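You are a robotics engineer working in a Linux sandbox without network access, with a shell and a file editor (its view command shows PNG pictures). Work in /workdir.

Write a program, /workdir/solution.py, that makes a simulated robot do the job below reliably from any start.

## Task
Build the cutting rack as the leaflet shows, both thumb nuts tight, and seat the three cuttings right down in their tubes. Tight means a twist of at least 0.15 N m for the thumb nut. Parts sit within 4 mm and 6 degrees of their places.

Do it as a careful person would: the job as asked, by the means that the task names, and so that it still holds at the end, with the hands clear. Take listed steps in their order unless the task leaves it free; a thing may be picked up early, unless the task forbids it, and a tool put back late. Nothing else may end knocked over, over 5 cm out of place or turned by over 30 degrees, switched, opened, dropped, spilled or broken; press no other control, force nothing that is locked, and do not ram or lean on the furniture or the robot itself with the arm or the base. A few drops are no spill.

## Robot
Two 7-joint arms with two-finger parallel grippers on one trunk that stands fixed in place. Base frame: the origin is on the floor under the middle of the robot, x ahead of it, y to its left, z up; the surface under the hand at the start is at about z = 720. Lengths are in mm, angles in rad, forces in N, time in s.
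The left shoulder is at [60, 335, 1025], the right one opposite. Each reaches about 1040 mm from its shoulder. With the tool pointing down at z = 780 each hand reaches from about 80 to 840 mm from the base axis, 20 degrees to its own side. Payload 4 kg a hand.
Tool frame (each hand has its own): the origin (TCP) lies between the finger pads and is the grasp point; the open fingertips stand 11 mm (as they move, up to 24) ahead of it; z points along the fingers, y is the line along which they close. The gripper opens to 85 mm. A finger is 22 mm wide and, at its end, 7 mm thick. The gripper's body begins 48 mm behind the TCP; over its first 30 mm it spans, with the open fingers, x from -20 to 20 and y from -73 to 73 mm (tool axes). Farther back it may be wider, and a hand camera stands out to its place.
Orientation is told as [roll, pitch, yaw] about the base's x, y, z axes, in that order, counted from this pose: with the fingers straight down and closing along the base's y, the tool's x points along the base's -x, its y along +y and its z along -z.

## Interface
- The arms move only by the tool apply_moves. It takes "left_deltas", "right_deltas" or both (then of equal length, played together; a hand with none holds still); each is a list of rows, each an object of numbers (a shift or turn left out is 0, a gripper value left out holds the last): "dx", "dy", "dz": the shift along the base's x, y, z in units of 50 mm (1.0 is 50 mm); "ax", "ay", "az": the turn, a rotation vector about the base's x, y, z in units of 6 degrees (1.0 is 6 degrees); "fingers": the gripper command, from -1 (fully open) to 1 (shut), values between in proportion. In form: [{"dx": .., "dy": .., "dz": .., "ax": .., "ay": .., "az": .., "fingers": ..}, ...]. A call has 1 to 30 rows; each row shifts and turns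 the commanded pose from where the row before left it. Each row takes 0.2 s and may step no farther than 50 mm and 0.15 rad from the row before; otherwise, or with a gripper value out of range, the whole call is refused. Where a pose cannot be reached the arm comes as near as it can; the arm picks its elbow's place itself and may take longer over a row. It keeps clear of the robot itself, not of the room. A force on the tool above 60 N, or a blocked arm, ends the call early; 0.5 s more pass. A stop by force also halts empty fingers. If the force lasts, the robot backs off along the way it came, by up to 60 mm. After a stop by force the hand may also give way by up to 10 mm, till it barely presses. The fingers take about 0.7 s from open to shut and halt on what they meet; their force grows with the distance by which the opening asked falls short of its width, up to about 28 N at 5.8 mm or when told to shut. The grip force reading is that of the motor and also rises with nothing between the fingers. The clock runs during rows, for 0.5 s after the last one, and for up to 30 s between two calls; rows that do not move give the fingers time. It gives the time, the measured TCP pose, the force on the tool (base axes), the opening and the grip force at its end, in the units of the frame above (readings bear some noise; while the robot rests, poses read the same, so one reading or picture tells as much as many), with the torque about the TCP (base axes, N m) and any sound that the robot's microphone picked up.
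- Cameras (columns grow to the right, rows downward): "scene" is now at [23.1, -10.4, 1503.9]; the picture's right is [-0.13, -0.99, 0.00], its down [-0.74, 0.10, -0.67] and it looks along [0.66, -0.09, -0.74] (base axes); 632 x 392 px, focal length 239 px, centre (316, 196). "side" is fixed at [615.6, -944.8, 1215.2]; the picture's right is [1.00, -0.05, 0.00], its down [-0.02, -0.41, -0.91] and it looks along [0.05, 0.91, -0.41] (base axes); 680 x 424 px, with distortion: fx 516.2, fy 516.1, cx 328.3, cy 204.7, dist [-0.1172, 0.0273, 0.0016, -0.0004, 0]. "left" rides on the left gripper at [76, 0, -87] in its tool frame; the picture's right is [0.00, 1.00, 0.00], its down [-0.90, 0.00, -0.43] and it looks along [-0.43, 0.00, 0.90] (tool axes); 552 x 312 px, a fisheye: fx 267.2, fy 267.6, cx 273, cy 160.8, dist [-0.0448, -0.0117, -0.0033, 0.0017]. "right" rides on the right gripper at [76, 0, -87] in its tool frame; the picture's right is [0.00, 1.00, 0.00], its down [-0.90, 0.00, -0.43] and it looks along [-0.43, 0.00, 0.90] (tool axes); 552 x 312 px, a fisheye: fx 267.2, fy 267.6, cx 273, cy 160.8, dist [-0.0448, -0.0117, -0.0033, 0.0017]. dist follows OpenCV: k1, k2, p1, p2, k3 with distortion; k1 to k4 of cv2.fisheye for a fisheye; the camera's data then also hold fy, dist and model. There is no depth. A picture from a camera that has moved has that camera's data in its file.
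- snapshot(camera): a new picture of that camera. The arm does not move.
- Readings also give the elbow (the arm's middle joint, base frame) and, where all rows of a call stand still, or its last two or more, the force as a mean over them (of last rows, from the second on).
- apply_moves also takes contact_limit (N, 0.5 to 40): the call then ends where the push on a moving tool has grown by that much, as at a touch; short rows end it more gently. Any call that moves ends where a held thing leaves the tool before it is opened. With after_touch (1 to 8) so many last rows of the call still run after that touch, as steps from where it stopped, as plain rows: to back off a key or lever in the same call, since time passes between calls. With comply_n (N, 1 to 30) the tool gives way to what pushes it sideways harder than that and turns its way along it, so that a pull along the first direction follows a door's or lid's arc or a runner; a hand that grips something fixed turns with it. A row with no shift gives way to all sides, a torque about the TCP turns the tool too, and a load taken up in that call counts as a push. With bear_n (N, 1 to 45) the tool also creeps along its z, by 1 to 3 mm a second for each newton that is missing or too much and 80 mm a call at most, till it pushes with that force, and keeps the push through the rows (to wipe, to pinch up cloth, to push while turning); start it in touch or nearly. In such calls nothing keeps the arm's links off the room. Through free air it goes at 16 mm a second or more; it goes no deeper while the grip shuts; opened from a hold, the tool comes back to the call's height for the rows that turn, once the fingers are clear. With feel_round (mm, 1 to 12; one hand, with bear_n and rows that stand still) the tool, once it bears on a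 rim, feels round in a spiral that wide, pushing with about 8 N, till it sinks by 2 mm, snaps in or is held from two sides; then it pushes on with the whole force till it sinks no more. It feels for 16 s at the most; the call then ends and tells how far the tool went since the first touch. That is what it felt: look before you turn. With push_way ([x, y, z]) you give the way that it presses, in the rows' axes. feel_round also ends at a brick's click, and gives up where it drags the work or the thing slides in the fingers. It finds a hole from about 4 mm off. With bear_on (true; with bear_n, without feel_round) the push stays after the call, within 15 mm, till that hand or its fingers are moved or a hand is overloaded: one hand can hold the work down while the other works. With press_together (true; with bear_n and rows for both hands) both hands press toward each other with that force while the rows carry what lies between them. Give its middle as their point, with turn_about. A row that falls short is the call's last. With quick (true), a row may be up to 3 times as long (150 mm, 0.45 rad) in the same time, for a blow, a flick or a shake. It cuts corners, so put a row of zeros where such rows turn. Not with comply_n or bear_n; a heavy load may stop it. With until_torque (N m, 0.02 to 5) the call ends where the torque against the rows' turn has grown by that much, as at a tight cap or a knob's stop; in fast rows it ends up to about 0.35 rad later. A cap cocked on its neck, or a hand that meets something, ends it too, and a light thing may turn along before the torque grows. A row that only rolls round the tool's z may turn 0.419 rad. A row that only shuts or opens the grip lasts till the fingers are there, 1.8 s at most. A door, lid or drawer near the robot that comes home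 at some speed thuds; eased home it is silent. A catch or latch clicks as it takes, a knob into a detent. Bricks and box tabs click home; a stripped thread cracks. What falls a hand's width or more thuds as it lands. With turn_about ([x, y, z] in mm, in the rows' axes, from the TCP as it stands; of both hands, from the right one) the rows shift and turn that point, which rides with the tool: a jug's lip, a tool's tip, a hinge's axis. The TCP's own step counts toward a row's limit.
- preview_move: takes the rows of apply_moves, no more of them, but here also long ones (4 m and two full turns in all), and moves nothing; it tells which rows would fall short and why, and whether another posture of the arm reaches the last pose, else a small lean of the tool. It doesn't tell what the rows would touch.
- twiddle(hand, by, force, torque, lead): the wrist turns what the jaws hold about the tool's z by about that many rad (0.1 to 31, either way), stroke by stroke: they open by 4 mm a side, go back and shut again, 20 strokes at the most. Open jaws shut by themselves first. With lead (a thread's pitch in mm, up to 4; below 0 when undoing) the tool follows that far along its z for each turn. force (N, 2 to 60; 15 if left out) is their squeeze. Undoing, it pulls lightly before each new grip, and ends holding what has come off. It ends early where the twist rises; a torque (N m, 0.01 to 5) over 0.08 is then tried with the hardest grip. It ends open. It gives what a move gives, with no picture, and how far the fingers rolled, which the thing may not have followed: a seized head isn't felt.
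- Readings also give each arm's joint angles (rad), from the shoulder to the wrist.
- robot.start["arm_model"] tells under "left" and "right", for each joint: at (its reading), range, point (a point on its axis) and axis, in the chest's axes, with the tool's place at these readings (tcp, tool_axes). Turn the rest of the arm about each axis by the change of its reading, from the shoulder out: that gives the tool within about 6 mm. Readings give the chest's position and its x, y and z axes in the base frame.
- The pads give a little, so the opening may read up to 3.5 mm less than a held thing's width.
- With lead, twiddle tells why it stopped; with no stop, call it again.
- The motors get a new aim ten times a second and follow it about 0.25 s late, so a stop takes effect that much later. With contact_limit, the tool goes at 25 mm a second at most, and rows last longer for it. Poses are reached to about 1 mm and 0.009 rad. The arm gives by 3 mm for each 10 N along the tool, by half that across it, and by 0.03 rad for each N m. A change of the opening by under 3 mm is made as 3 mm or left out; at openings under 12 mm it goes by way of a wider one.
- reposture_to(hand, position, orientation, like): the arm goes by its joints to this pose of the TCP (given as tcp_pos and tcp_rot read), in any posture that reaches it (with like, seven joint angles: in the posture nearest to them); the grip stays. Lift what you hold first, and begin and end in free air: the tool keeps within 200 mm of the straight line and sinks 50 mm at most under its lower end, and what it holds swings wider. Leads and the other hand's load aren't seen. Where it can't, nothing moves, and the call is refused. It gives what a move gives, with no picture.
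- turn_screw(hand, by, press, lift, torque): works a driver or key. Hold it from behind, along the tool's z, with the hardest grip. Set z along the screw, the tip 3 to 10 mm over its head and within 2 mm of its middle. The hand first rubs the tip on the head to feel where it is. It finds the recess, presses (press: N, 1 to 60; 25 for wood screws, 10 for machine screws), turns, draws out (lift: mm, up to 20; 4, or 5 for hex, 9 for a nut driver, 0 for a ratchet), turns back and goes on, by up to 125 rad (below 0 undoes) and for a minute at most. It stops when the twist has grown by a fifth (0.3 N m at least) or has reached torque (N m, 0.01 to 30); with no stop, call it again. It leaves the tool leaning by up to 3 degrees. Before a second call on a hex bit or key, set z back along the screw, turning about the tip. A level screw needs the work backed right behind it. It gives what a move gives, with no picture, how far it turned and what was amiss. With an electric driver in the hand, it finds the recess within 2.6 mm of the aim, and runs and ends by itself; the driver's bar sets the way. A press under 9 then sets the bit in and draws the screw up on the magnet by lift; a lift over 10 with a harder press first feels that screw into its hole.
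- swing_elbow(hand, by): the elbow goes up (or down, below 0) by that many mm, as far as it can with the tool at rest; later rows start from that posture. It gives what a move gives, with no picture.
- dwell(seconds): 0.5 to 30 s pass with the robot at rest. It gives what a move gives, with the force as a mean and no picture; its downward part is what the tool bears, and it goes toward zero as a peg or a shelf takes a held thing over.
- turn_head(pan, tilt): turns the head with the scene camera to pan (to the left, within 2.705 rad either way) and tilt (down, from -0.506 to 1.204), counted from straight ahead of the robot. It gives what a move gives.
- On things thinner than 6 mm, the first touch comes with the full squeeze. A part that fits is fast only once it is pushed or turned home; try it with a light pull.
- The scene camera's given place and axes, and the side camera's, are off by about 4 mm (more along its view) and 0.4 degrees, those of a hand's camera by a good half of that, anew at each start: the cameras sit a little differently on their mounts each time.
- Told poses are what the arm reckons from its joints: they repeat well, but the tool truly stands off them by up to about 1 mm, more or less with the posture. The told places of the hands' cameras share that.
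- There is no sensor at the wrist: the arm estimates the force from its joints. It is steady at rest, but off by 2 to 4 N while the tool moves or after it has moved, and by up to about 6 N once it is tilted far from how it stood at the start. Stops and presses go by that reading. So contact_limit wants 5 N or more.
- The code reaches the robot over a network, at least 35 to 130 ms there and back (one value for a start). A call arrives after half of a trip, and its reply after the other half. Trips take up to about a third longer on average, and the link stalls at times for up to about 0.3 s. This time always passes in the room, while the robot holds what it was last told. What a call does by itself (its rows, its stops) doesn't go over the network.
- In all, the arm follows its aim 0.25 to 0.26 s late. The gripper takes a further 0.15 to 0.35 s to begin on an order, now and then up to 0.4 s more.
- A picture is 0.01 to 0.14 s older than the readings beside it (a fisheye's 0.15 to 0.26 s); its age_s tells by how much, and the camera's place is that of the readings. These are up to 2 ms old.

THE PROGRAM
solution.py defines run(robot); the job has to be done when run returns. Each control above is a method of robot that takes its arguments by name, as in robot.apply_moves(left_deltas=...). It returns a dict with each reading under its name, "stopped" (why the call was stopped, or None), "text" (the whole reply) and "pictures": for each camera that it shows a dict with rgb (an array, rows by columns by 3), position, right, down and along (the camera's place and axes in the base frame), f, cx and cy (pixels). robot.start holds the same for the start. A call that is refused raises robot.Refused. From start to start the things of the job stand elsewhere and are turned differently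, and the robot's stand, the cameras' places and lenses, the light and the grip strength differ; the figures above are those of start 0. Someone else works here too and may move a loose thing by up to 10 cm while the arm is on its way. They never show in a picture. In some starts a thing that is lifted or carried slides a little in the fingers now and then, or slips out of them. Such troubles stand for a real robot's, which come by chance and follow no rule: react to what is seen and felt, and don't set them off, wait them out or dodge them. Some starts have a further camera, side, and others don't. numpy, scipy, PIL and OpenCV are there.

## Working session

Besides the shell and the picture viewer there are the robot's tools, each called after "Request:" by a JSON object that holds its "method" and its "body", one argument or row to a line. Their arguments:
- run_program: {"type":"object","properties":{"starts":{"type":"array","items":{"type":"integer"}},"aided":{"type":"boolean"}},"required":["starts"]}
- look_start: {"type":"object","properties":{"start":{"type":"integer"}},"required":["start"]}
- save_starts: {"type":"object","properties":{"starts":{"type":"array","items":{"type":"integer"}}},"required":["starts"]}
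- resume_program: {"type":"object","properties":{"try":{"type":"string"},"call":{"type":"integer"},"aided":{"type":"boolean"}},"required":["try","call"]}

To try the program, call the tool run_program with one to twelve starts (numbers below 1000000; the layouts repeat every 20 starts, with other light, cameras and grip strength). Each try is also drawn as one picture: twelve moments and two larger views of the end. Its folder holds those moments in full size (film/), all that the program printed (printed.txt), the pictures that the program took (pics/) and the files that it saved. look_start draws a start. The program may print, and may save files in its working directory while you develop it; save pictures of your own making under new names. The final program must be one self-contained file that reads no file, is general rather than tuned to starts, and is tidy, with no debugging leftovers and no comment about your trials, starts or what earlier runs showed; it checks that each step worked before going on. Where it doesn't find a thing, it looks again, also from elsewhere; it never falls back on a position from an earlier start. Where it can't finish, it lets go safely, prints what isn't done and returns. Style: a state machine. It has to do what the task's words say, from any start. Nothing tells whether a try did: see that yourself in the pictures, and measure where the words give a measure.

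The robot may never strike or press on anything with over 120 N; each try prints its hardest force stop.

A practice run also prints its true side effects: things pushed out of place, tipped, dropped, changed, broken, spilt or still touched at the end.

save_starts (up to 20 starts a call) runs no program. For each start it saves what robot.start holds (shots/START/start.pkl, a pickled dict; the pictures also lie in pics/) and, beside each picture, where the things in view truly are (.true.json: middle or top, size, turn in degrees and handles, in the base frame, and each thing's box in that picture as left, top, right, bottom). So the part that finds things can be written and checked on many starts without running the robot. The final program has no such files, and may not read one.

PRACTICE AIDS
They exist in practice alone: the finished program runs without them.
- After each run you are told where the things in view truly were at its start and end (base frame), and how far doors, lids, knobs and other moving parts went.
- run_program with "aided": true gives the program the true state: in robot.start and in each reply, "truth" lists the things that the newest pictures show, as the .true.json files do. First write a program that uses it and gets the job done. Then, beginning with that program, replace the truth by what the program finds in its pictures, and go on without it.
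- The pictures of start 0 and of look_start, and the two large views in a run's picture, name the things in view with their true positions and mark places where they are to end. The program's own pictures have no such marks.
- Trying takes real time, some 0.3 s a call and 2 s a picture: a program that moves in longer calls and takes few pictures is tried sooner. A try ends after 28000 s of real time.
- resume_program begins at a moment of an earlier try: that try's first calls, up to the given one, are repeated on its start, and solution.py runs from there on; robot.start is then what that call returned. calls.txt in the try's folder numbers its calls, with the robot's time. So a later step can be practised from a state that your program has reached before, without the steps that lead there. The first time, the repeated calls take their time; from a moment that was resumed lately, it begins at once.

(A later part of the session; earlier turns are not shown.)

```bash
cd /workdir; cat /tmp/rr2.py; cat /tmp/rr2_0.txt /tmp/rr2_1.txt | sort | cut -c1-150
```

```text
import os; os.environ['OMP_NUM_THREADS']='1'; os.environ['OPENBLAS_NUM_THREADS']='1'
import sys,time; sys.path.insert(0,'/workdir')
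from nutset import *
cv2.setNumThreads(1)
cs=[c for c in pickle.load(open('/tmp/cases2.pkl','rb')) if eval(sys.argv[2])]
for run,tag,name,ids,n,c,tilt,near in cs[int(sys.argv[1])::2]:
    vs=[W(run,i) for i in ids]; e=vs[0].e; s=scene_of(e); t=time.time(); k=KINDS[name]
    lead=s.parts[n].pose; s.parts[n].pose=None
    if tag=='study': f=s.find_fallen(k,vs,apply(lead,k.model.centre),k.model.radius/2+20,[lead])
    else: f=s.find_fallen(k,vs,np.array([720,-50,740.]),np.inf,[])
    err=[norm(apply(p,k.model.centre)-c) for a,p in f]
    lim=12 if tag=='study' else 35
    good=[a for (a,p),d in zip(f,err) if d<lim]; bad=[a for (a,p),d in zip(f,err) if d>=lim]
    print(run[:3]+run[9:],tag,ids[0],name[:6],'' if near else 'FALSELEAD',f'good {max(good,default=0):.2f} bad {max(bad,default=0):.2f}',c.astype(int),f't{tilt}', f'top err {err[0]:.0f} t{np.degrees(tilt_of(f[0][1])):.0f}' if f else '',f'{time.time()-t:.0f}s',flush=True)
04026 seek 70 yellow  good 0.36 bad 0.34 [ 729 -112  850] t24 top err 13 t52 17s
04026 study 73 yellow  good 0.36 bad 0.22 [ 729 -112  850] t24 top err 9 t47 17s
043120 seek 18 uprigh  good 0.71 bad 0.00 [694 190 751] t90 top err 1 t90 20s
043120 study 21 uprigh  good 0.66 bad 0.00 [694 190 751] t90 top err 2 t89 19s
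043121 seek 129 yellow  good 0.52 bad 0.00 [ 589 -214  742] t83 top err 3 t78 11s
043121 seek 82 pink c  good 0.44 bad 0.00 [ 668 -329  744] t80 top err 5 t82 16s
043121 study 132 yellow  good 0.52 bad 0.00 [ 589 -214  742] t83 top err 3 t83 14s
043121 study 85 pink c  good 0.50 bad 0.22 [ 668 -329  744] t80 top err 6 t80 16s
043122 seek 72 pink c  good 0.53 bad 0.00 [ 657 -315  744] t85 top err 7 t84 15s
043122 seek 78 pink c  good 0.52 bad 0.00 [ 652 -292  744] t85 top err 7 t83 19s
043122 seek 85 pink c  good 0.58 bad 0.00 [ 649 -268  744] t84 top err 7 t83 25s
043122 study 75 pink c  good 0.43 bad 0.16 [ 657 -315  744] t85 top err 6 t85 15s
043122 study 82 pink c  good 0.44 bad 0.00 [ 652 -292  744] t85 top err 6 t85 17s
043122 study 89 pink c  good 0.47 bad 0.00 [ 649 -268  744] t84 top err 6 t83 20s
043123 seek 11 uprigh  good 0.72 bad 0.00 [800  89 758] t103 top err 2 t103 21s
043123 seek 17 uprigh  good 0.69 bad 0.00 [798  49 743] t98 top err 1 t98 31s
043123 seek 24 uprigh  good 0.73 bad 0.00 [787  75 739] t90 top err 2 t90 30s
043123 seek 31 uprigh  good 0.72 bad 0.00 [783 107 739] t90 top err 2 t91 24s
043123 seek 37 uprigh  good 0.58 bad 0.00 [753  99 739] t90 top err 2 t91 30s
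043123 seek 44 uprigh  good 0.74 bad 0.00 [723  91 739] t90 top err 1 t90 29s
043123 seek 51 uprigh  good 0.61 bad 0.09 [692  97 739] t90 top err 2 t91 21s
043123 seek 57 uprigh  good 0.63 bad 0.00 [662  94 739] t90 top err 2 t90 26s
043123 seek 64 uprigh  good 0.68 bad 0.42 [637  78 739] t90 top err 2 t91 31s
043123 seek 71 uprigh  good 0.38 bad 0.14 [612  62 739] t90 top err 16 t90 22s
043123 seek 77 uprigh  good 0.69 bad 0.00 [616 -14 739] t90 top err 1 t90 25s
043123 study 14 uprigh  good 0.76 bad 0.00 [800  89 758] t103 top err 2 t103 17s
043123 study 21 uprigh  good 0.66 bad 0.00 [798  49 743] t98 top err 1 t97 17s
043123 study 28 uprigh  good 0.53 bad 0.00 [787  75 739] t90 top err 2 t90 19s
043123 study 34 uprigh  good 0.55 bad 0.00 [783 107 739] t90 top err 1 t90 16s
043123 study 41 uprigh  good 0.51 bad 0.00 [753  99 739] t90 top err 2 t90 16s
043123 study 48 uprigh  good 0.51 bad 0.00 [723  91 739] t90 top err 1 t90 16s
043123 study 54 uprigh  good 0.54 bad 0.00 [692  97 739] t90 top err 2 t90 21s
043123 study 61 uprigh  good 0.58 bad 0.00 [662  94 739] t90 top err 2 t90 16s
043123 study 68 uprigh  good 0.60 bad 0.00 [637  78 739] t90 top err 2 t90 16s
043123 study 74 uprigh  good 0.54 bad 0.00 [612  62 739] t90 top err 2 t89 17s
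043123 study 81 uprigh  good 0.65 bad 0.00 [616 -14 739] t90 top err 1 t90 17s
043125 seek 100 pink c  good 0.53 bad 0.00 [ 649 -296  744] t85 top err 6 t85 21s
043125 seek 107 pink c  good 0.51 bad 0.00 [ 656 -272  744] t84 top err 6 t77 16s
043125 seek 87 pink c  good 0.50 bad 0.00 [ 651 -334  744] t85 top err 6 t83 29s
043125 seek 93 pink c  good 0.59 bad 0.00 [ 651 -319  744] t85 top err 7 t77 19s
043125 study 104 pink c  good 0.43 bad 0.08 [ 649 -296  744] t85 top err 6 t85 18s
043125 study 110 pink c  good 0.45 bad 0.00 [ 656 -272  744] t84 top err 5 t83 19s
043125 study 90 pink c  good 0.42 bad 0.00 [ 651 -334  744] t85 top err 6 t85 16s
043125 study 97 pink c  good 0.43 bad 0.00 [ 651 -319  744] t85 top err 6 t85 17s
043126 seek 18 uprigh  good 0.73 bad 0.00 [706 244 751] t90 top err 1 t93 21s
043126 seek 24 uprigh  good 0.75 bad 0.40 [734 237 749] t90 top err 1 t91 20s
043126 seek 31 uprigh  good 0.80 bad 0.00 [758 233 739] t90 top err 1 t90 23s
043126 seek 38 uprigh  good 0.84 bad 0.00 [784 215 739] t90 top err 1 t90 23s
043126 seek 44 uprigh  good 0.75 bad 0.32 [781 183 739] t90 top err 1 t90 25s
043126 seek 51 uprigh  good 0.84 bad 0.00 [778 149 739] t90 top err 1 t90 26s
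043126 study 21 uprigh  good 0.73 bad 0.23 [706 244 751] t90 top err 0 t90 18s
043126 study 28 uprigh  good 0.76 bad 0.00 [734 237 749] t90 top err 2 t90 18s
043126 study 35 uprigh  good 0.70 bad 0.12 [758 233 739] t90 top err 1 t90 19s
043126 study 41 uprigh  good 0.75 bad 0.00 [784 215 739] t90 top err 1 t90 18s
043126 study 48 uprigh  good 0.71 bad 0.09 [781 183 739] t90 top err 1 t90 17s
043126 study 55 uprigh  good 0.76 bad 0.00 [778 149 739] t90 top err 1 t90 19s
043127 seek 110 pink c  good 0.52 bad 0.00 [ 663 -290  745] t87 top err 8 t84 17s
043127 seek 116 pink c  good 0.49 bad 0.00 [ 653 -273  745] t87 top err 8 t83 21s
043127 seek 123 pink c  good 0.58 bad 0.00 [ 652 -250  745] t87 top err 8 t84 21s
043127 study 113 pink c  good 0.41 bad 0.00 [ 663 -290  745] t87 top err 8 t87 17s
043127 study 120 pink c  good 0.44 bad 0.00 [ 653 -273  745] t87 top err 8 t86 17s
043127 study 127 pink c  good 0.44 bad 0.00 [ 652 -250  745] t87 top err 8 t87 16s
043128 seek 14 uprigh  good 0.67 bad 0.00 [718  59 748] t99 top err 1 t98 18s
043128 study 17 uprigh  good 0.64 bad 0.00 [718  59 748] t99 top err 1 t98 17s
043129 seek 22 uprigh  good 0.40 bad 0.54 [ 716 -116  783] t0 top err 196 t87 22s
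043129 seek 28 uprigh  good 0.74 bad 0.00 [648  67 749] t95 top err 1 t94 29s
043129 seek 7 uprigh  good 0.49 bad 0.19 [710  -6 758] t63 top err 3 t78 18s
043129 study 10 uprigh  good 0.72 bad 0.00 [710  -6 758] t63 top err 2 t63 19s
043129 study 25 uprigh  good 0.69 bad 0.00 [655  67 751] t90 top err 0 t90 18s
044130 seek 7 uprigh  good 0.74 bad 0.00 [798  -1 763] t98 top err 1 t99 19s
044130 study 10 uprigh  good 0.81 bad 0.00 [798  -1 763] t98 top err 1 t98 18s
044131 seek 119 yellow  good 0.34 bad 0.17 [ 927 -102  736] t95 top err 4 t83 14s
044131 seek 129 green   good 0.40 bad 0.00 [ 653 -215  745] t85 top err 3 t84 15s
044131 seek 60 pink c  good 0.35 bad 0.00 [ 684 -394  744] t85 top err 12 t83 17s
044131 seek 66 pink c  good 0.38 bad 0.00 [ 708 -392  744] t85 top err 12 t82 17s
044131 study 122 yellow  good 0.36 bad 0.00 [ 927 -102  736] t95 top err 3 t87 15s
044131 study 132 green   good 0.39 bad 0.15 [ 653 -215  745] t85 top err 2 t84 15s
044131 study 63 pink c  good 0.45 bad 0.13 [ 684 -394  744] t85 top err 6 t85 17s
044131 study 70 pink c  good 0.44 bad 0.00 [ 708 -392  744] t85 top err 5 t86 17s
044132 seek 19 uprigh  good 0.44 bad 0.40 [718  15 783] t0 top err 15 t2 19s
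044132 seek 62 pink c  good 0.34 bad 0.00 [ 519 -219  733] t82 top err 13 t64 13s
044132 seek 7 uprigh  good 0.73 bad 0.39 [713 -49 797] t0 top err 2 t0 18s
044132 study 10 uprigh  good 0.73 bad 0.00 [713 -49 797] t0 top err 1 t0 17s
044132 study 22 uprigh  good 0.77 bad 0.00 [718  15 783] t0 top err 1 t0 17s
044132 study 65 pink c  good 0.43 bad 0.00 [ 519 -219  733] t82 top err 5 t82 16s
044133 seek 7 uprigh  good 0.71 bad 0.00 [713 -72 797] t0 top err 0 t0 20s
044133 seek 73 green   good 0.44 bad 0.00 [ 850 -186  745] t85 top err 2 t83 17s
044133 seek 86 pink c  good 0.44 bad 0.00 [ 709 -231  743] t86 top err 5 t83 17s
044133 study 10 uprigh  good 0.75 bad 0.00 [713 -72 797] t0 top err 1 t0 18s
044133 study 76 green   good 0.54 bad 0.00 [ 850 -186  745] t85 top err 3 t86 17s
044133 study 89 pink c  good 0.46 bad 0.00 [ 709 -231  743] t86 top err 6 t85 16s
044134 seek 48 green   good 0.28 bad 0.00 [ 668 -143  752] t95 top err 15 t81 18s
044134 seek 60 pink c  good 0.00 bad 0.26 [ 525 -132  733] t87 top err 36 t180 15s
044134 study 51 green   good 0.49 bad 0.00 [ 668 -143  752] t95 top err 2 t96 16s
044134 study 63 pink c  good 0.00 bad 0.26 [ 525 -132  733] t87 top err 27 t83 15s
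044135 seek 14 uprigh  good 0.71 bad 0.00 [733 108 739] t90 top err 1 t90 17s
044135 seek 7 uprigh  good 0.74 bad 0.00 [706  91 777] t0 top err 1 t0 19s
044135 study 10 uprigh  good 0.77 bad 0.00 [706  91 777] t0 top err 1 t0 17s
044135 study 17 uprigh  good 0.65 bad 0.00 [733 108 739] t90 top err 1 t90 16s
044136 seek 12 uprigh  good 0.70 bad 0.08 [716  88 739] t90 top err 3 t89 26s
044136 study 15 uprigh FALSELEAD good 0.00 bad 0.03 [716  88 739] t90 top err 212 t46 1s
044136 study 69 uprigh  good 0.56 bad 0.00 [716  88 739] t90 top err 2 t89 17s
044137 seek 100 green   good 0.38 bad 0.00 [ 621 -233  775] t171 top err 4 t179 16s
044137 seek 12 uprigh  good 0.48 bad 0.19 [708 169 789] t0 top err 9 t0 19s
044137 seek 144 pink c  good 0.27 bad 0.00 [ 615 -397  745] t90 top err 19 t109 8s
044137 seek 150 pink c  good 0.42 bad 0.00 [ 595 -397  747] t98 top err 5 t95 13s
044137 study 103 green   good 0.39 bad 0.00 [ 621 -233  775] t171 top err 2 t177 16s
044137 study 130 green  FALSELEAD good 0.37 bad 0.02 [ 621 -233  775] t171 top err 2 t177 9s
044137 study 147 pink c  good 0.42 bad 0.18 [ 615 -397  745] t90 top err 5 t89 14s
044137 study 15 uprigh  good 0.72 bad 0.12 [708 169 789] t0 top err 2 t0 17s
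044137 study 154 pink c  good 0.46 bad 0.14 [ 595 -397  747] t98 top err 5 t98 14s
044138 seek 12 uprigh  good 0.44 bad 0.22 [707 170 789] t0 top err 10 t1 19s
044138 seek 123 yellow  good 0.42 bad 0.00 [ 614 -145  742] t83 top err 3 t82 17s
044138 seek 57 green   good 0.28 bad 0.00 [ 633 -328  742] t81 top err 28 t51 10s
044138 seek 70 green   good 0.27 bad 0.00 [ 611 -329  742] t83 top err 3 t82 18s
044138 seek 77 green   good 0.26 bad 0.00 [ 584 -325  747] t117 top err 21 t66 17s
044138 seek 89 pink c  good 0.00 bad 0.28 [ 677 -218  745] t90 top err 39 t152 17s
044139 seek 57 pink c  good 0.40 bad 0.09 [ 642 -307  745] t87 top err 4 t87 16s
044140 seek 12 uprigh  good 0.71 bad 0.00 [718  91 739] t90 top err 2 t90 19s
044140 seek 48 green   good 0.26 bad 0.00 [ 632 -226  742] t83 top err 14 t71 16s
```

```bash
cd /workdir; cat src/a_geometry.py src/b_kit.py
```

```text
"""Builds the cutting rack: uprights, rail, thumb nuts, tubes, cuttings.

Every thing is found by fitting the edges of a solid model of it to the hand
cameras' pictures. A state machine takes each part through find, pick, align,
insert, fasten and verify, and goes back to finding it when a check fails.
Lengths are in mm, angles in rad, forces in N; poses are 4 x 4 matrices.
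"""
from collections import Counter, namedtuple
from functools import lru_cache
from itertools import product

import cv2
import numpy as np
from scipy import ndimage
from scipy.spatial import ConvexHull
from scipy.spatial.transform import Rotation

X, Y, Z = np.eye(3)


# ------------------------------------------------------------------ geometry

def shift(x=0.0, y=0.0, z=0.0):
    pose = np.eye(4)
    pose[:3, 3] = x, y, z
    return pose


def turn(rotvec, about=(0.0, 0.0, 0.0)):
    pose = np.eye(4)
    pose[:3, :3] = Rotation.from_rotvec(np.array(rotvec, float)).as_matrix()
    pose[:3, 3] = about - pose[:3, :3] @ about
    return pose


def placed(pose, position):
    """The same orientation at another position."""
    moved = pose.copy()
    moved[:3, 3] = position
    return moved


def inverse(pose):
    back = np.eye(4)
    back[:3, :3] = pose[:3, :3].T
    back[:3, 3] = -pose[:3, 3] @ pose[:3, :3]
    return back


def apply(pose, points):
    return np.asarray(points, float) @ pose[:3, :3].T + pose[:3, 3]


def apply_each(poses, points):
    return points @ np.swapaxes(poses[..., :3, :3], -1, -2) + poses[..., None, :3, 3]


def norm(vectors):
    return np.linalg.norm(vectors, axis=-1)


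def unit(vectors):
    return vectors / np.maximum(norm(vectors), 1e-9)[..., None]


def rotation_between(start, end):
    return Rotation.from_matrix(end[:3, :3] @ start[:3, :3].T).as_rotvec()


def swing(start, end):
    """The shortest rotation vector that takes one direction to another."""
    axis = np.cross(start, end)
    return unit(axis) * np.arctan2(norm(axis), start @ end)


def tilt_of(pose):
    return float(np.arccos(np.clip(pose[2, 2], -1, 1)))


def heading(pose):
    return float(np.arctan2(pose[1, 0], pose[0, 0]))


def nearest_angle(angle, reference):
    """The angle, give or take full turns, that lies nearest to the reference."""
    return reference + (angle - reference + np.pi) % (2 * np.pi) - np.pi


def lattice(spans, steps):
    """The points of a regular grid about the origin."""
    axes = [np.arange(-(span // step), span // step + 1) * step for span, step in zip(spans, steps)]
    return np.stack(np.meshgrid(*axes), -1).reshape(-1, len(axes))


def spread_out(points, count):
    """So many of the points, each as far as can be from those before it."""
    chosen = points[:1]
    while len(chosen) < count:
        chosen = np.r_[chosen, [points[norm(points[:, None] - chosen).min(1).argmax()]]]
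    return chosen


def circle(radius, x=0.0, y=0.0, z=0.0, sides=24):
    angle = (np.arange(sides) + 0.5) * 2 * np.pi / sides
    return np.c_[x + radius * np.cos(angle), y + radius * np.sin(angle), np.full(sides, z)]


def rectangle(half_x, half_y, x=0.0, y=0.0, z=0.0):
    return np.array([[1, 1, 0], [-1, 1, 0], [-1, -1, 0], [1, -1, 0]]) * [half_x, half_y, 0] + [x, y, z]


def box(half_x, half_y, low, high, x=0.0, y=0.0):
    return np.r_[rectangle(half_x, half_y, x, y, low), rectangle(half_x, half_y, x, y, high)]


def lathe(*profile, sides=24):
    """The corners of a turned body, from (radius, height) pairs."""
    return np.concatenate([circle(radius, z=z, sides=sides) for radius, z in profile])


class Solid:
    """The convex hull of some corners, with its face planes and its edges."""

    def __init__(self, corners):
        self.corners = corners = np.asarray(corners, float)
        hull = ConvexHull(corners)
        planes = hull.equations
        self.planes = planes[np.unique(np.round(planes, 4) + 0.0, axis=0, return_index=True)[1]]
        self.centre, self.volume = corners.mean(0), hull.volume
        self.radius = norm(corners - self.centre).max()
        self.edges = [(*corners[np.delete(triangle, k)], planes[i, :3], planes[j, :3])
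                      for i, triangle in enumerate(hull.simplices)
                      for k, j in enumerate(hull.neighbors[i])
                      if i < j and planes[i, :3] @ planes[j, :3] < 0.9999]

    def distance(self, points):
        """A lower bound of the points' distance; negative inside."""
        return (points @ self.planes[:, :3].T + self.planes[:, 3]).max(-1)

    def hides(self, eye, points, margin):
        """Which sight lines pass through the solid grown by the margin."""
        height = self.planes[:, :3] @ eye + self.planes[:, 3] - margin
        rate = (points - eye) @ self.planes[:, :3].T
        crossing = -height / np.where(np.abs(rate) < 1e-9, 1e-9, rate)
        enter = np.where(rate < -1e-9, crossing, 0.0).max(1)
        leave = np.where(rate < -1e-9, 1.0, crossing).min(1)
        return enter < np.minimum(leave, 1.0)


class Model:
    """A thing's shape: solids whose edges show, rims of holes, and vague bulk.

    A rim is a polygon that runs anticlockwise when seen from outside. Bulk
    hides what is behind it and is in the way, but has no edges to go by.
    """

    def __init__(self, solids=(), rims=(), bulk=(), spacing=2.0):
        self.shape = list(solids), list(rims), list(bulk)
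        shown = [Solid(corners) for corners in solids]
        self.solids = shown + [Solid(corners) for corners in bulk]
        self.corners = np.concatenate([solid.corners for solid in self.solids])
        self.low, self.high = self.corners.min(0), self.corners.max(0)
        self.centre = (self.low + self.high) / 2
        self.radius = norm(self.corners - self.centre).max()
        rows = [np.zeros((0, 13))]
        for solid in shown:
            samples = self.sample(solid.edges, spacing)
            for other in shown:
                if other is not solid:
                    samples = samples[other.distance(samples[:, :3]) > 0.05]
            rows.append(samples)
        for rim in rims:
            outward = unit(np.cross(rim[1] - rim[0], rim[2] - rim[1]))
            sides = zip(rim, np.roll(rim, -1, 0))
            rows.append(self.sample([(a, b, outward, outward) for a, b in sides], spacing))
        rows = np.concatenate(rows)
        self.points, self.tangents, self.faces_a, self.faces_b = np.split(rows[:, :12], 4, 1)
        self.lengths = rows[:, 12]
        bend = (self.faces_a * self.faces_b).sum(1)
        self.crease = (bend < 0.75) | (bend > 0.9999)

    @staticmethod
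    def sample(edges, spacing):
        rows = []
        for a, b, face_a, face_b in edges:
            count = max(1, round(norm(b - a) / spacing))
            share = (np.arange(count)[:, None] + 0.5) / count
            common = np.r_[unit(b - a), face_a, face_b, norm(b - a) / count]
            rows.append(np.c_[a + share * (b - a), np.tile(common, (count, 1))])
        return np.concatenate(rows)

    @classmethod
    def joined(cls, members):
        """One rigid model from (model, pose) pairs."""
        return cls(*([apply(pose, corners) for model, pose in members for corners in model.shape[k]]
                     for k in range(3)))

    def cloud(self, pose):
        """Points that outline the model's volume at a pose."""
        return apply(pose, np.r_[self.corners, self.points[::3]])

    def distance(self, points):
        return np.min([solid.distance(points) for solid in self.solids], 0)

    def hides(self, eye, points, margin):
        hidden = np.zeros(len(points), bool)
        sight = points - eye
        for solid in self.solids:
            share = np.clip(sight @ (solid.centre - eye) / (sight * sight).sum(1), 0, 1)
            close = norm(eye + share[:, None] * sight - solid.centre) < solid.radius + 2 * abs(margin)
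            if close.any():
                hidden[close] |= solid.hides(eye, points[close], margin)
        return hidden

    def edges_seen_from(self, eye):
        """The edge samples that the eye sees as outline or crease."""
        sight = eye - self.points
        front_a = (sight * self.faces_a).sum(1) > 0
        front_b = (sight * self.faces_b).sum(1) > 0
        index = np.flatnonzero((front_a != front_b) | (front_a & self.crease))
        return index[~self.hides(eye, self.points[index], -0.1)]


class Vessel(Model):
    """A model with an open top, through which the rim of its floor shows."""

    def edges_seen_from(self, eye):
        floor = np.flatnonzero(self.distance(self.points) < -1)
        rim = self.points[floor]
        depth = self.high[2] - rim[0, 2]
        at_mouth = rim + (eye - rim) * depth / max(eye[2] - rim[0, 2], depth)
        return np.r_[super().edges_seen_from(eye), floor[norm(at_mouth[:, :2]) < norm(rim[0, :2]) - 0.7]]


# --------------------------------------------------------------- the gripper

FULL_OPENING = 85.0
PLAYS = (28, 20, 14, 9)  # how much wider than a part the fingers open, as room allows
DOWN = np.diag([-1.0, 1.0, -1.0, 1.0])  # the tool pointing down, closing along y


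def fingertip(opening):
    """How far the fingertips stand ahead of the TCP."""
    return float(np.interp(opening, [14, 24, 42, 55, 70, 85], [24.3, 23.9, 22, 19.6, 16, 11]))


def pad_outline(opening, y):
    edge = [(11, -37.4), (11, -3.2), (8.1, 0), (-8.1, 0), (-11, -3.2), (-11, -37.4)]
    return np.array([(x, y, fingertip(opening) + z) for x, z in edge])


def pad_marks(opening):
    """The outlines of the pads and of their pale side strips."""
    rims = []
    for side in (-1, 1):
        strip = [(1.7, -37.4), (6.6, -37.4), (6.6, -3.2), (1.7, -3.2)]
        rims.append(pad_outline(opening, side * opening / 2)[::side])
        rims.append(np.array([(11, side * (opening / 2 + y), fingertip(opening) + z) for y, z in strip])[::side])
    return Model(rims=rims, bulk=[box(10, 10, -70, -60)], spacing=1.5)


def finger_solids(opening):
    inner, tip = opening / 2, fingertip(opening)
    solids = []
    for side in (-1, 1):
        solids.append(np.r_[pad_outline(opening, side * inner), pad_outline(opening, side * (inner + 7))])
        solids.append(box(8, 3, tip - 40, tip - 11, y=side * (inner + 10)))
        solids.append(np.r_[box(15, 11, tip - 50, tip - 38, y=side * (inner + 13)),
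                            rectangle(20, 29, y=side * 44, z=-62)])
    return solids


@lru_cache(None)
def finger_shade(opening):
    """What the fingers cover in their own camera's picture, with a margin."""
    pads = [box(12, 4.6, fingertip(opening) - 38, fingertip(opening) + 0.8, y=side * (opening / 2 + 3.5))
            for side in (-1, 1)]
    return Model(bulk=finger_solids(opening) + pads)


HAND_BODY = Model([box(20, 73, -78, -48), lathe((43, -78), (47, -310), sides=16), box(28, 50, -115, -78, x=68)],
                  spacing=8)


@lru_cache(None)
def hand_cloud(opening):
    """Points that outline the hand and wrist, in the tool frame."""
    fingers = Model(finger_solids(opening), spacing=5)
    return np.r_[fingers.corners, fingers.points, HAND_BODY.points]


# ------------------------------------------------------------------- the kit

TABLE_HEIGHT = 720.0
BOARD_THICKNESS = 12.0
BASE_THICKNESS = 20.0
MORTISES = (-90.0, 90.0)
POCKETS = (46.0, 0.0, -46.0)  # from left to right
THREAD_PITCH = 1.0
NUT_TRAVEL = 6.0  # from resting on the stud to touching the rail
TIGHT = 0.15  # N m

# Means and deviations of log(red / green), log(blue / green) and log(green), relative to the lit board.
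COLOURS = {
    "board": ((-0.02, 0.01, -0.55), (0.06, 0.06, 0.5)),
    "bleached board": ((-0.22, 0.14, -0.18), (0.13, 0.09, 0.15)),
    "table": ((0.18, -0.09, -0.95), (0.07, 0.07, 0.33)),
    "dark wood": ((0.38, 0.12, -1.8), (0.14, 0.16, 0.65)),
    "oak": ((0.6, -0.43, -2.2), (0.14, 0.17, 0.6)),
    "lit oak": ((0.32, -0.3, -0.75), (0.08, 0.13, 0.25)),
    "bleached oak": ((-0.05, -0.24, -0.62), (0.18, 0.09, 0.2)),
    "brass": ((0.18, -0.85, -1.2), (0.16, 0.26, 0.75)),
    "glint": ((-0.38, 0.6, 0.05), (0.15, 0.25, 0.27)),
    "glass": ((-0.36, 0.13, -1.15), (0.14, 0.16, 0.38)),
    "lit glass": ((-0.58, 0.36, -0.68), (0.1, 0.12, 0.25)),
    "green leaf": ((-0.72, -1.0, -1.3), (0.13, 0.32, 0.75)),
    "green collar": ((-1.33, -1.2, -1.95), (0.24, 0.28, 0.5)),
    "lit green collar": ((-1.38, -1.25, -0.3), (0.16, 0.28, 0.45)),
    "pink leaf": ((0.53, 0.59, -1.85), (0.19, 0.16, 0.75)),
    "pink collar": ((1.28, 1.14, -2.65), (0.2, 0.2, 0.5)),
    "lit pink collar": ((0.65, 1.19, -1.0), (0.27, 0.14, 0.4)),
    "yellow leaf": ((-0.18, -1.3, -1.3), (0.14, 0.45, 0.75)),
    "yellow collar": ((0.12, -1.92, -1.4), (0.11, 0.4, 0.55)),
    "lit yellow collar": ((-0.15, -1.9, -0.2), (0.2, 0.55, 0.3)),
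}

# The same two ratios for the cuttings as the leaflet prints them, relative to its paper.
INKS = {"green": (-0.8, -1.6), "pink": (1.6, 0.55), "yellow": (0.55, -2.05)}

Grasp = namedtuple("Grasp", "pose width cost")


def grasps(point, closing, width, leans, depths, best_lean=0.0, cost=0.0, way=-Z):
    """Tool poses in a part's frame that close on a point of it.

    A lean turns the tool from the given way about the closing direction; a
    depth is how far the fingertips pass the point, the first being the best.
    """
    found = []
    for lean in leans:
        forward = apply(turn(closing * lean), way)
        for side in (1, -1):
            for rank, depth in enumerate(depths):
                pose = shift(*(point + (depth - fingertip(width)) * forward))
                pose[:3, :3] = np.c_[np.cross(side * closing, forward), side * closing, forward]
                found.append(Grasp(pose, width, cost + 0.3 * rank + 0.5 * (abs(lean) - best_lean) ** 2))
    return found


class Kind:
    """One sort of part.

    turns: how many turns about its z leave it the same.
    holder, stand: what it is supplied in, and the height of its origin there.
    rests, props: the orientations in which it lies firm, and others in which it may land.
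    holds, rescues: the grasps with which it is fitted, and others that only serve to move it.
    slack: how much wider than the grasp the shut fingers may stand at the first try.
    release: the most by which they open to let go of it.
    sag: how far it can slide down between the pads and still be held.
    entry: how far above its seat it first meets the rack.
    aside: how far it has to be held off its seat to let the camera see the rack.
    push: the force with which it is pressed home.
    snag: stopped higher than this above its seat, it is felt into place.
    tolerance: how far from its seat it may seem to be: sideways, upward and in angle.
    leeway, leeway_held: the most that a fit may doubt a guessed pose, where a picture tells little.
    gains: the weights of brightness and of colour in finding its edges.
    least_support: the share of its edges that has to be found to count as seen.
    collar: for a cutting, the colour of its collar.
    """

    def __init__(self, name, model, colours, turns, stand, holder=None, rests=(), props=(), holds=(), rescues=(),
                 slack=4.0, release=PLAYS[0], sag=0.0, entry=0.0, aside=0.0, push=15.0, snag=2.0, tolerance=(6, 3, 0.1),
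                 leeway=np.inf, leeway_held=np.inf, gains=(1, 1), least_support=0.4, collar=None):
        self.name, self.model, self.colours, self.turns = name, model, colours, turns
        self.stand, self.holder, self.slack, self.release, self.sag = stand, holder, slack, release, sag
        self.entry, self.aside, self.push, self.snag, self.tolerance = entry, aside, push, snag, tolerance
        self.leeway, self.leeway_held, self.gains, self.least_support = leeway, leeway_held, gains, least_support
        self.round, self.collar = turns > 2, collar
        self.rests, self.props = ([shift(z=-apply(turn(tilt), model.corners)[:, 2].min()) @ turn(tilt) for tilt in tilts]
                                  for tilts in (rests, props))
        self.holds, self.rescues = (list(filter(self.leaves_room, options)) for options in (holds, rescues))
        trials = np.random.default_rng(0).uniform(model.low, model.high, (4000, 3))
        depths = -model.distance(trials)
        self.inside = spread_out(trials[depths > 1.5], 40)
        self.skin = spread_out(np.r_[model.corners, trials[abs(depths) < 0.5]], 160)
        self.belly = max(model.solids[:len(model.shape[0])], key=lambda solid: solid.volume).centre
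        half = (model.high - model.low) / 2
        self.swings = [1, 1, 0.1 if self.round else 1] / np.sqrt(half @ half - half ** 2)  # rad per mm at its ends

    def leaves_room(self, grasp):
        """Whether the open hand keeps off the part itself."""
        hand = hand_cloud(round(min(grasp.width + PLAYS[-1], FULL_OPENING)))
        return (self.model.distance(apply(grasp.pose, HAND_BODY.points)).min() > 4
                and self.model.distance(apply(grasp.pose, hand)).min() > -1)


FAN = np.arange(-1.6, 1.61, 0.1)  # leans from one side over the top to the other
SIDEWAYS = np.r_[-2.2:-0.9:0.2, 1.0:2.3:0.2]

BASE = Kind(
    "base",
    Model([box(40, 112, -BASE_THICKNESS, 0)],
          [rectangle(17.25, 7.5, y=y) for y in MORTISES] + [circle(12.9, y=y) for y in POCKETS],
          [cleat for x in (-1, 1) for y in (-1, 1)
           for cleat in (box(4, 14, -20, -12.5, 44.5 * x, 106.5 * y), box(14, 4, -20, -12.5, 34.5 * x, 116.5 * y))]),
    ["dark wood"], turns=2, stand=BASE_THICKNESS,
    holder=Model(bulk=[box(160, 390, -BOARD_THICKNESS, 0, x=10)]))

UPRIGHT = Kind(
    "upright",
    Model([box(17, 7, -14, 0), np.r_[box(32.3, 7, 0, 10.3), rectangle(21.2, 7, z=58)],
           lathe((2.85, 58), (2.85, 77), sides=16)]),
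    ["oak", "lit oak", "bleached oak"], turns=2, stand=14.0,
    holder=Model([box(23.5, 13.5, 0, 12)]),
    rests=[np.pi / 2 * X, 1.8 * Y], props=[0 * Z, 0.8 * X],
    holds=(grasps(39 * Z, Y, 14, FAN, [12.5], best_lean=0.5)
           + grasps(16 * Z, X, 64, FAN, [8, 5], best_lean=0.8, cost=1)
           + [grasp for lean in FAN[abs(FAN) > 0.55] for grasp in
              grasps((3 + 7 * abs(lean)) * Z, X, 64.6, [lean], [8 * abs(lean) - 6.6], best_lean=0.8, cost=1)]),
    rescues=(grasps(25 * Z, Y, 14, np.r_[-2.6:-1.6:0.2, 1.8:2.7:0.2], [5], best_lean=1.8)
             + grasps(-13 * Z, X, 34, SIDEWAYS, [5, 3], best_lean=1.6)
             + grasps(52 * Z, X, 50, SIDEWAYS, [5, 3], best_lean=1.6)
             + grasps(71 * Z, X, 5.7, np.r_[FAN[::2], SIDEWAYS], [5, 3], best_lean=1.6, cost=1)
             + [grasp for x in (-15, 15) for way in (Y, -Y)
                for grasp in grasps(22 * Z + x * X, Z, 72, [-0.3, 0, 0.3], [5, 3], cost=0.5, way=way)]),
    sag=40.0, entry=14.0)


def across_rail(cant, y, leans, depths):
    """Grasps across the rail's width; canting them about its length lets the arm reach farther."""
    return [Grasp(turn(cant * Y, 5 * Z) @ grasp.pose, grasp.width, grasp.cost + 100 * cant ** 4 + (y / 70) ** 2)
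            for grasp in grasps(5 * Z + y * Y, X, 42.5, leans, depths)]


RAIL = Kind(
    "rail",
    Model([box(21, 106.3, 0, 10)],
          [circle(radius, y=y, z=z)[::way] for z, way in ((10, 1), (0, -1))
           for radius, places in ((13, POCKETS), (3.75, MORTISES)) for y in places]),
    ["dark wood"], turns=2, stand=12.0,
    holder=Model([box(23, 5, 0, 12, y=y) for y in (-68, 68)]),
    rests=[0 * Z], props=[0.37 * X, 0.7 * Y, np.pi / 2 * Y],
    holds=([grasp for cant in (-0.3, -0.22, -0.11, 0, 0.11, 0.22, 0.3) for y in (-23, 0, 23)
            for grasp in across_rail(cant, y, FAN[10:-10], [9, 7, 5, 3.5])]
           + [grasp for way in (X, -X) for y in (-23, 23)
              for grasp in grasps(5 * Z + y * Y - 21 * way, Z, 10, FAN[10:-10:2], [22, 16], cost=2, way=way)]),
    rescues=[grasp for cant in (-0.1, 0, 0.1) for y in (-90, -60, -23, 0, 23, 60, 90) for lean in FAN[8:-8:2]
             for grasp in across_rail(cant, y, [lean], [7, 3.5, 0.5 - 9 * abs(lean)])],
    entry=19.0, aside=75.0, snag=np.inf)

NUT = Kind(
    "thumb nut",
    Model([lathe((6.8, 0), (6.8, 5), sides=16), lathe((11, 5), (12.2, 5.25), (12.2, 13.5), (11.3, 15))],
          [circle(3.3, z=15, sides=12), circle(3.3, sides=12)[::-1]]),
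    ["brass", "glint"], turns=24, stand=0.0,
    rests=[0 * Z, np.pi / 2 * Y], props=[0.8 * Y, np.pi * Y],
    holds=grasps(10 * Z, Y, 24, np.r_[-3.1:-0.15:0.1, -0.15:0.16:0.05, 0.2:3.15:0.1], [6.5, 4]),
    rescues=grasps(6 * Z, Y, 24, np.r_[-3.1:-1.9:0.1, 2:3.15:0.1], [5, 3.5], best_lean=2.4),
    entry=3.0, aside=35.0, snag=-np.inf, tolerance=(7, 10, np.pi),
    leeway=(9, 9, 0.8, 0.015, 0.015, 0.05), leeway_held=(9, 9, 0.8, 0.015, 0.015, 0.015))

TUBE = Kind(
    "tube",
    Vessel([lathe((10.5, 0), (12, 1.5), (12, 92))], [circle(10.2, z=92), circle(10.3, z=2)]),
    ["glass", "lit glass"], turns=24, stand=0.0,
    holder=Model([box(18.5, 18.5, 0, 22)]),
    rests=[np.pi / 2 * Y], props=[0 * Z, 0.35 * Y, 0.9 * Y],
    holds=grasps(87 * Z, Y, 24, FAN, [8, 5, 3], best_lean=0.3),
    rescues=[grasp for z in (20, 45, 70) for grasp in grasps(z * Z, Y, 24, SIDEWAYS, [6, 3], best_lean=1.6)],
    entry=73.0, push=18.0, snag=30.0, tolerance=(6, 3.8, 0.1),
    leeway=(9, 9, 9, 0.012, 0.012, 0.05), gains=(0.5, 2), least_support=0.25)
MOUTH = circle(11.1, z=92, sides=48)  # the pale ring at a tube's open end
END_FOR_END = turn(np.pi * X, 46 * Z)


def cutting(colour):
    return Kind(
        colour + " cutting",
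        Model([lathe((12.65, 0), (12.65, 13)), lathe((9, 0), (8, -10), sides=16), lathe((1.9, -10), (1.9, -36), sides=12)],
              bulk=[lathe((3, 13.5), (17, 27), (17, 40), (8, 47), sides=8), lathe((1, -36.5), (3, -44), sides=8)]),
        [name for name in COLOURS if colour in name], turns=24, stand=47.0,
        holder=Model([box(16, 16, 0, 47)]),
        rests=[1.44 * Y], props=[0.9 * Y, 1.9 * Y, np.pi * Y],
        holds=grasps(13 * Z, Y, 25, [1.52, 1.57], [6.5], best_lean=1.55),
        rescues=grasps(6 * Z, Y, 25, SIDEWAYS, [6, 3], best_lean=1.6),
        slack=0.5, release=PLAYS[-1], entry=46.0, push=9.0, snag=3.0, gains=(0.6, 1), collar=colour + " collar")


COLLAR = np.r_[circle(7, z=4, sides=8), circle(7, z=9, sides=8)]
CUTTINGS = {colour: cutting(colour) for colour in INKS}
SUPPLY = {UPRIGHT: 2, RAIL: 1, NUT: 2, TUBE: 3, **dict.fromkeys(CUTTINGS.values(), 1)}

Step = namedtuple("Step", "name kind seat")  # the seat is a position in the base's frame


def rack_after(steps):
    """The base with the parts of these steps, as one thing to look for."""
    members = [(BASE.model, np.eye(4))] + [(step.kind.model, shift(*step.seat)) for step in steps]
    colours = {colour for step in steps for colour in step.kind.colours}
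    return Kind("rack", Model.joined(members), colours | {*BASE.colours}, turns=2, stand=BASE.stand)


def assembly_steps(colours):
    """The leaflet's steps, given the cuttings' colours from left to right."""
    ends, places = list(zip(("right", "left"), MORTISES)), list(zip(("left", "middle", "right"), POCKETS))
    return ([Step(f"{end} upright", UPRIGHT, (0, y, 0)) for end, y in ends]
            + [Step("rail", RAIL, (0, 0, 58))]
            + [Step(f"{end} thumb nut", NUT, (0, y, 68)) for end, y in ends]
            + [Step(f"{place} tube", TUBE, (0, y, -5)) for place, y in places]
            + [Step(f"{colour} cutting", CUTTINGS[colour], (0, y, 87)) for colour, y in zip(colours, POCKETS)])
```

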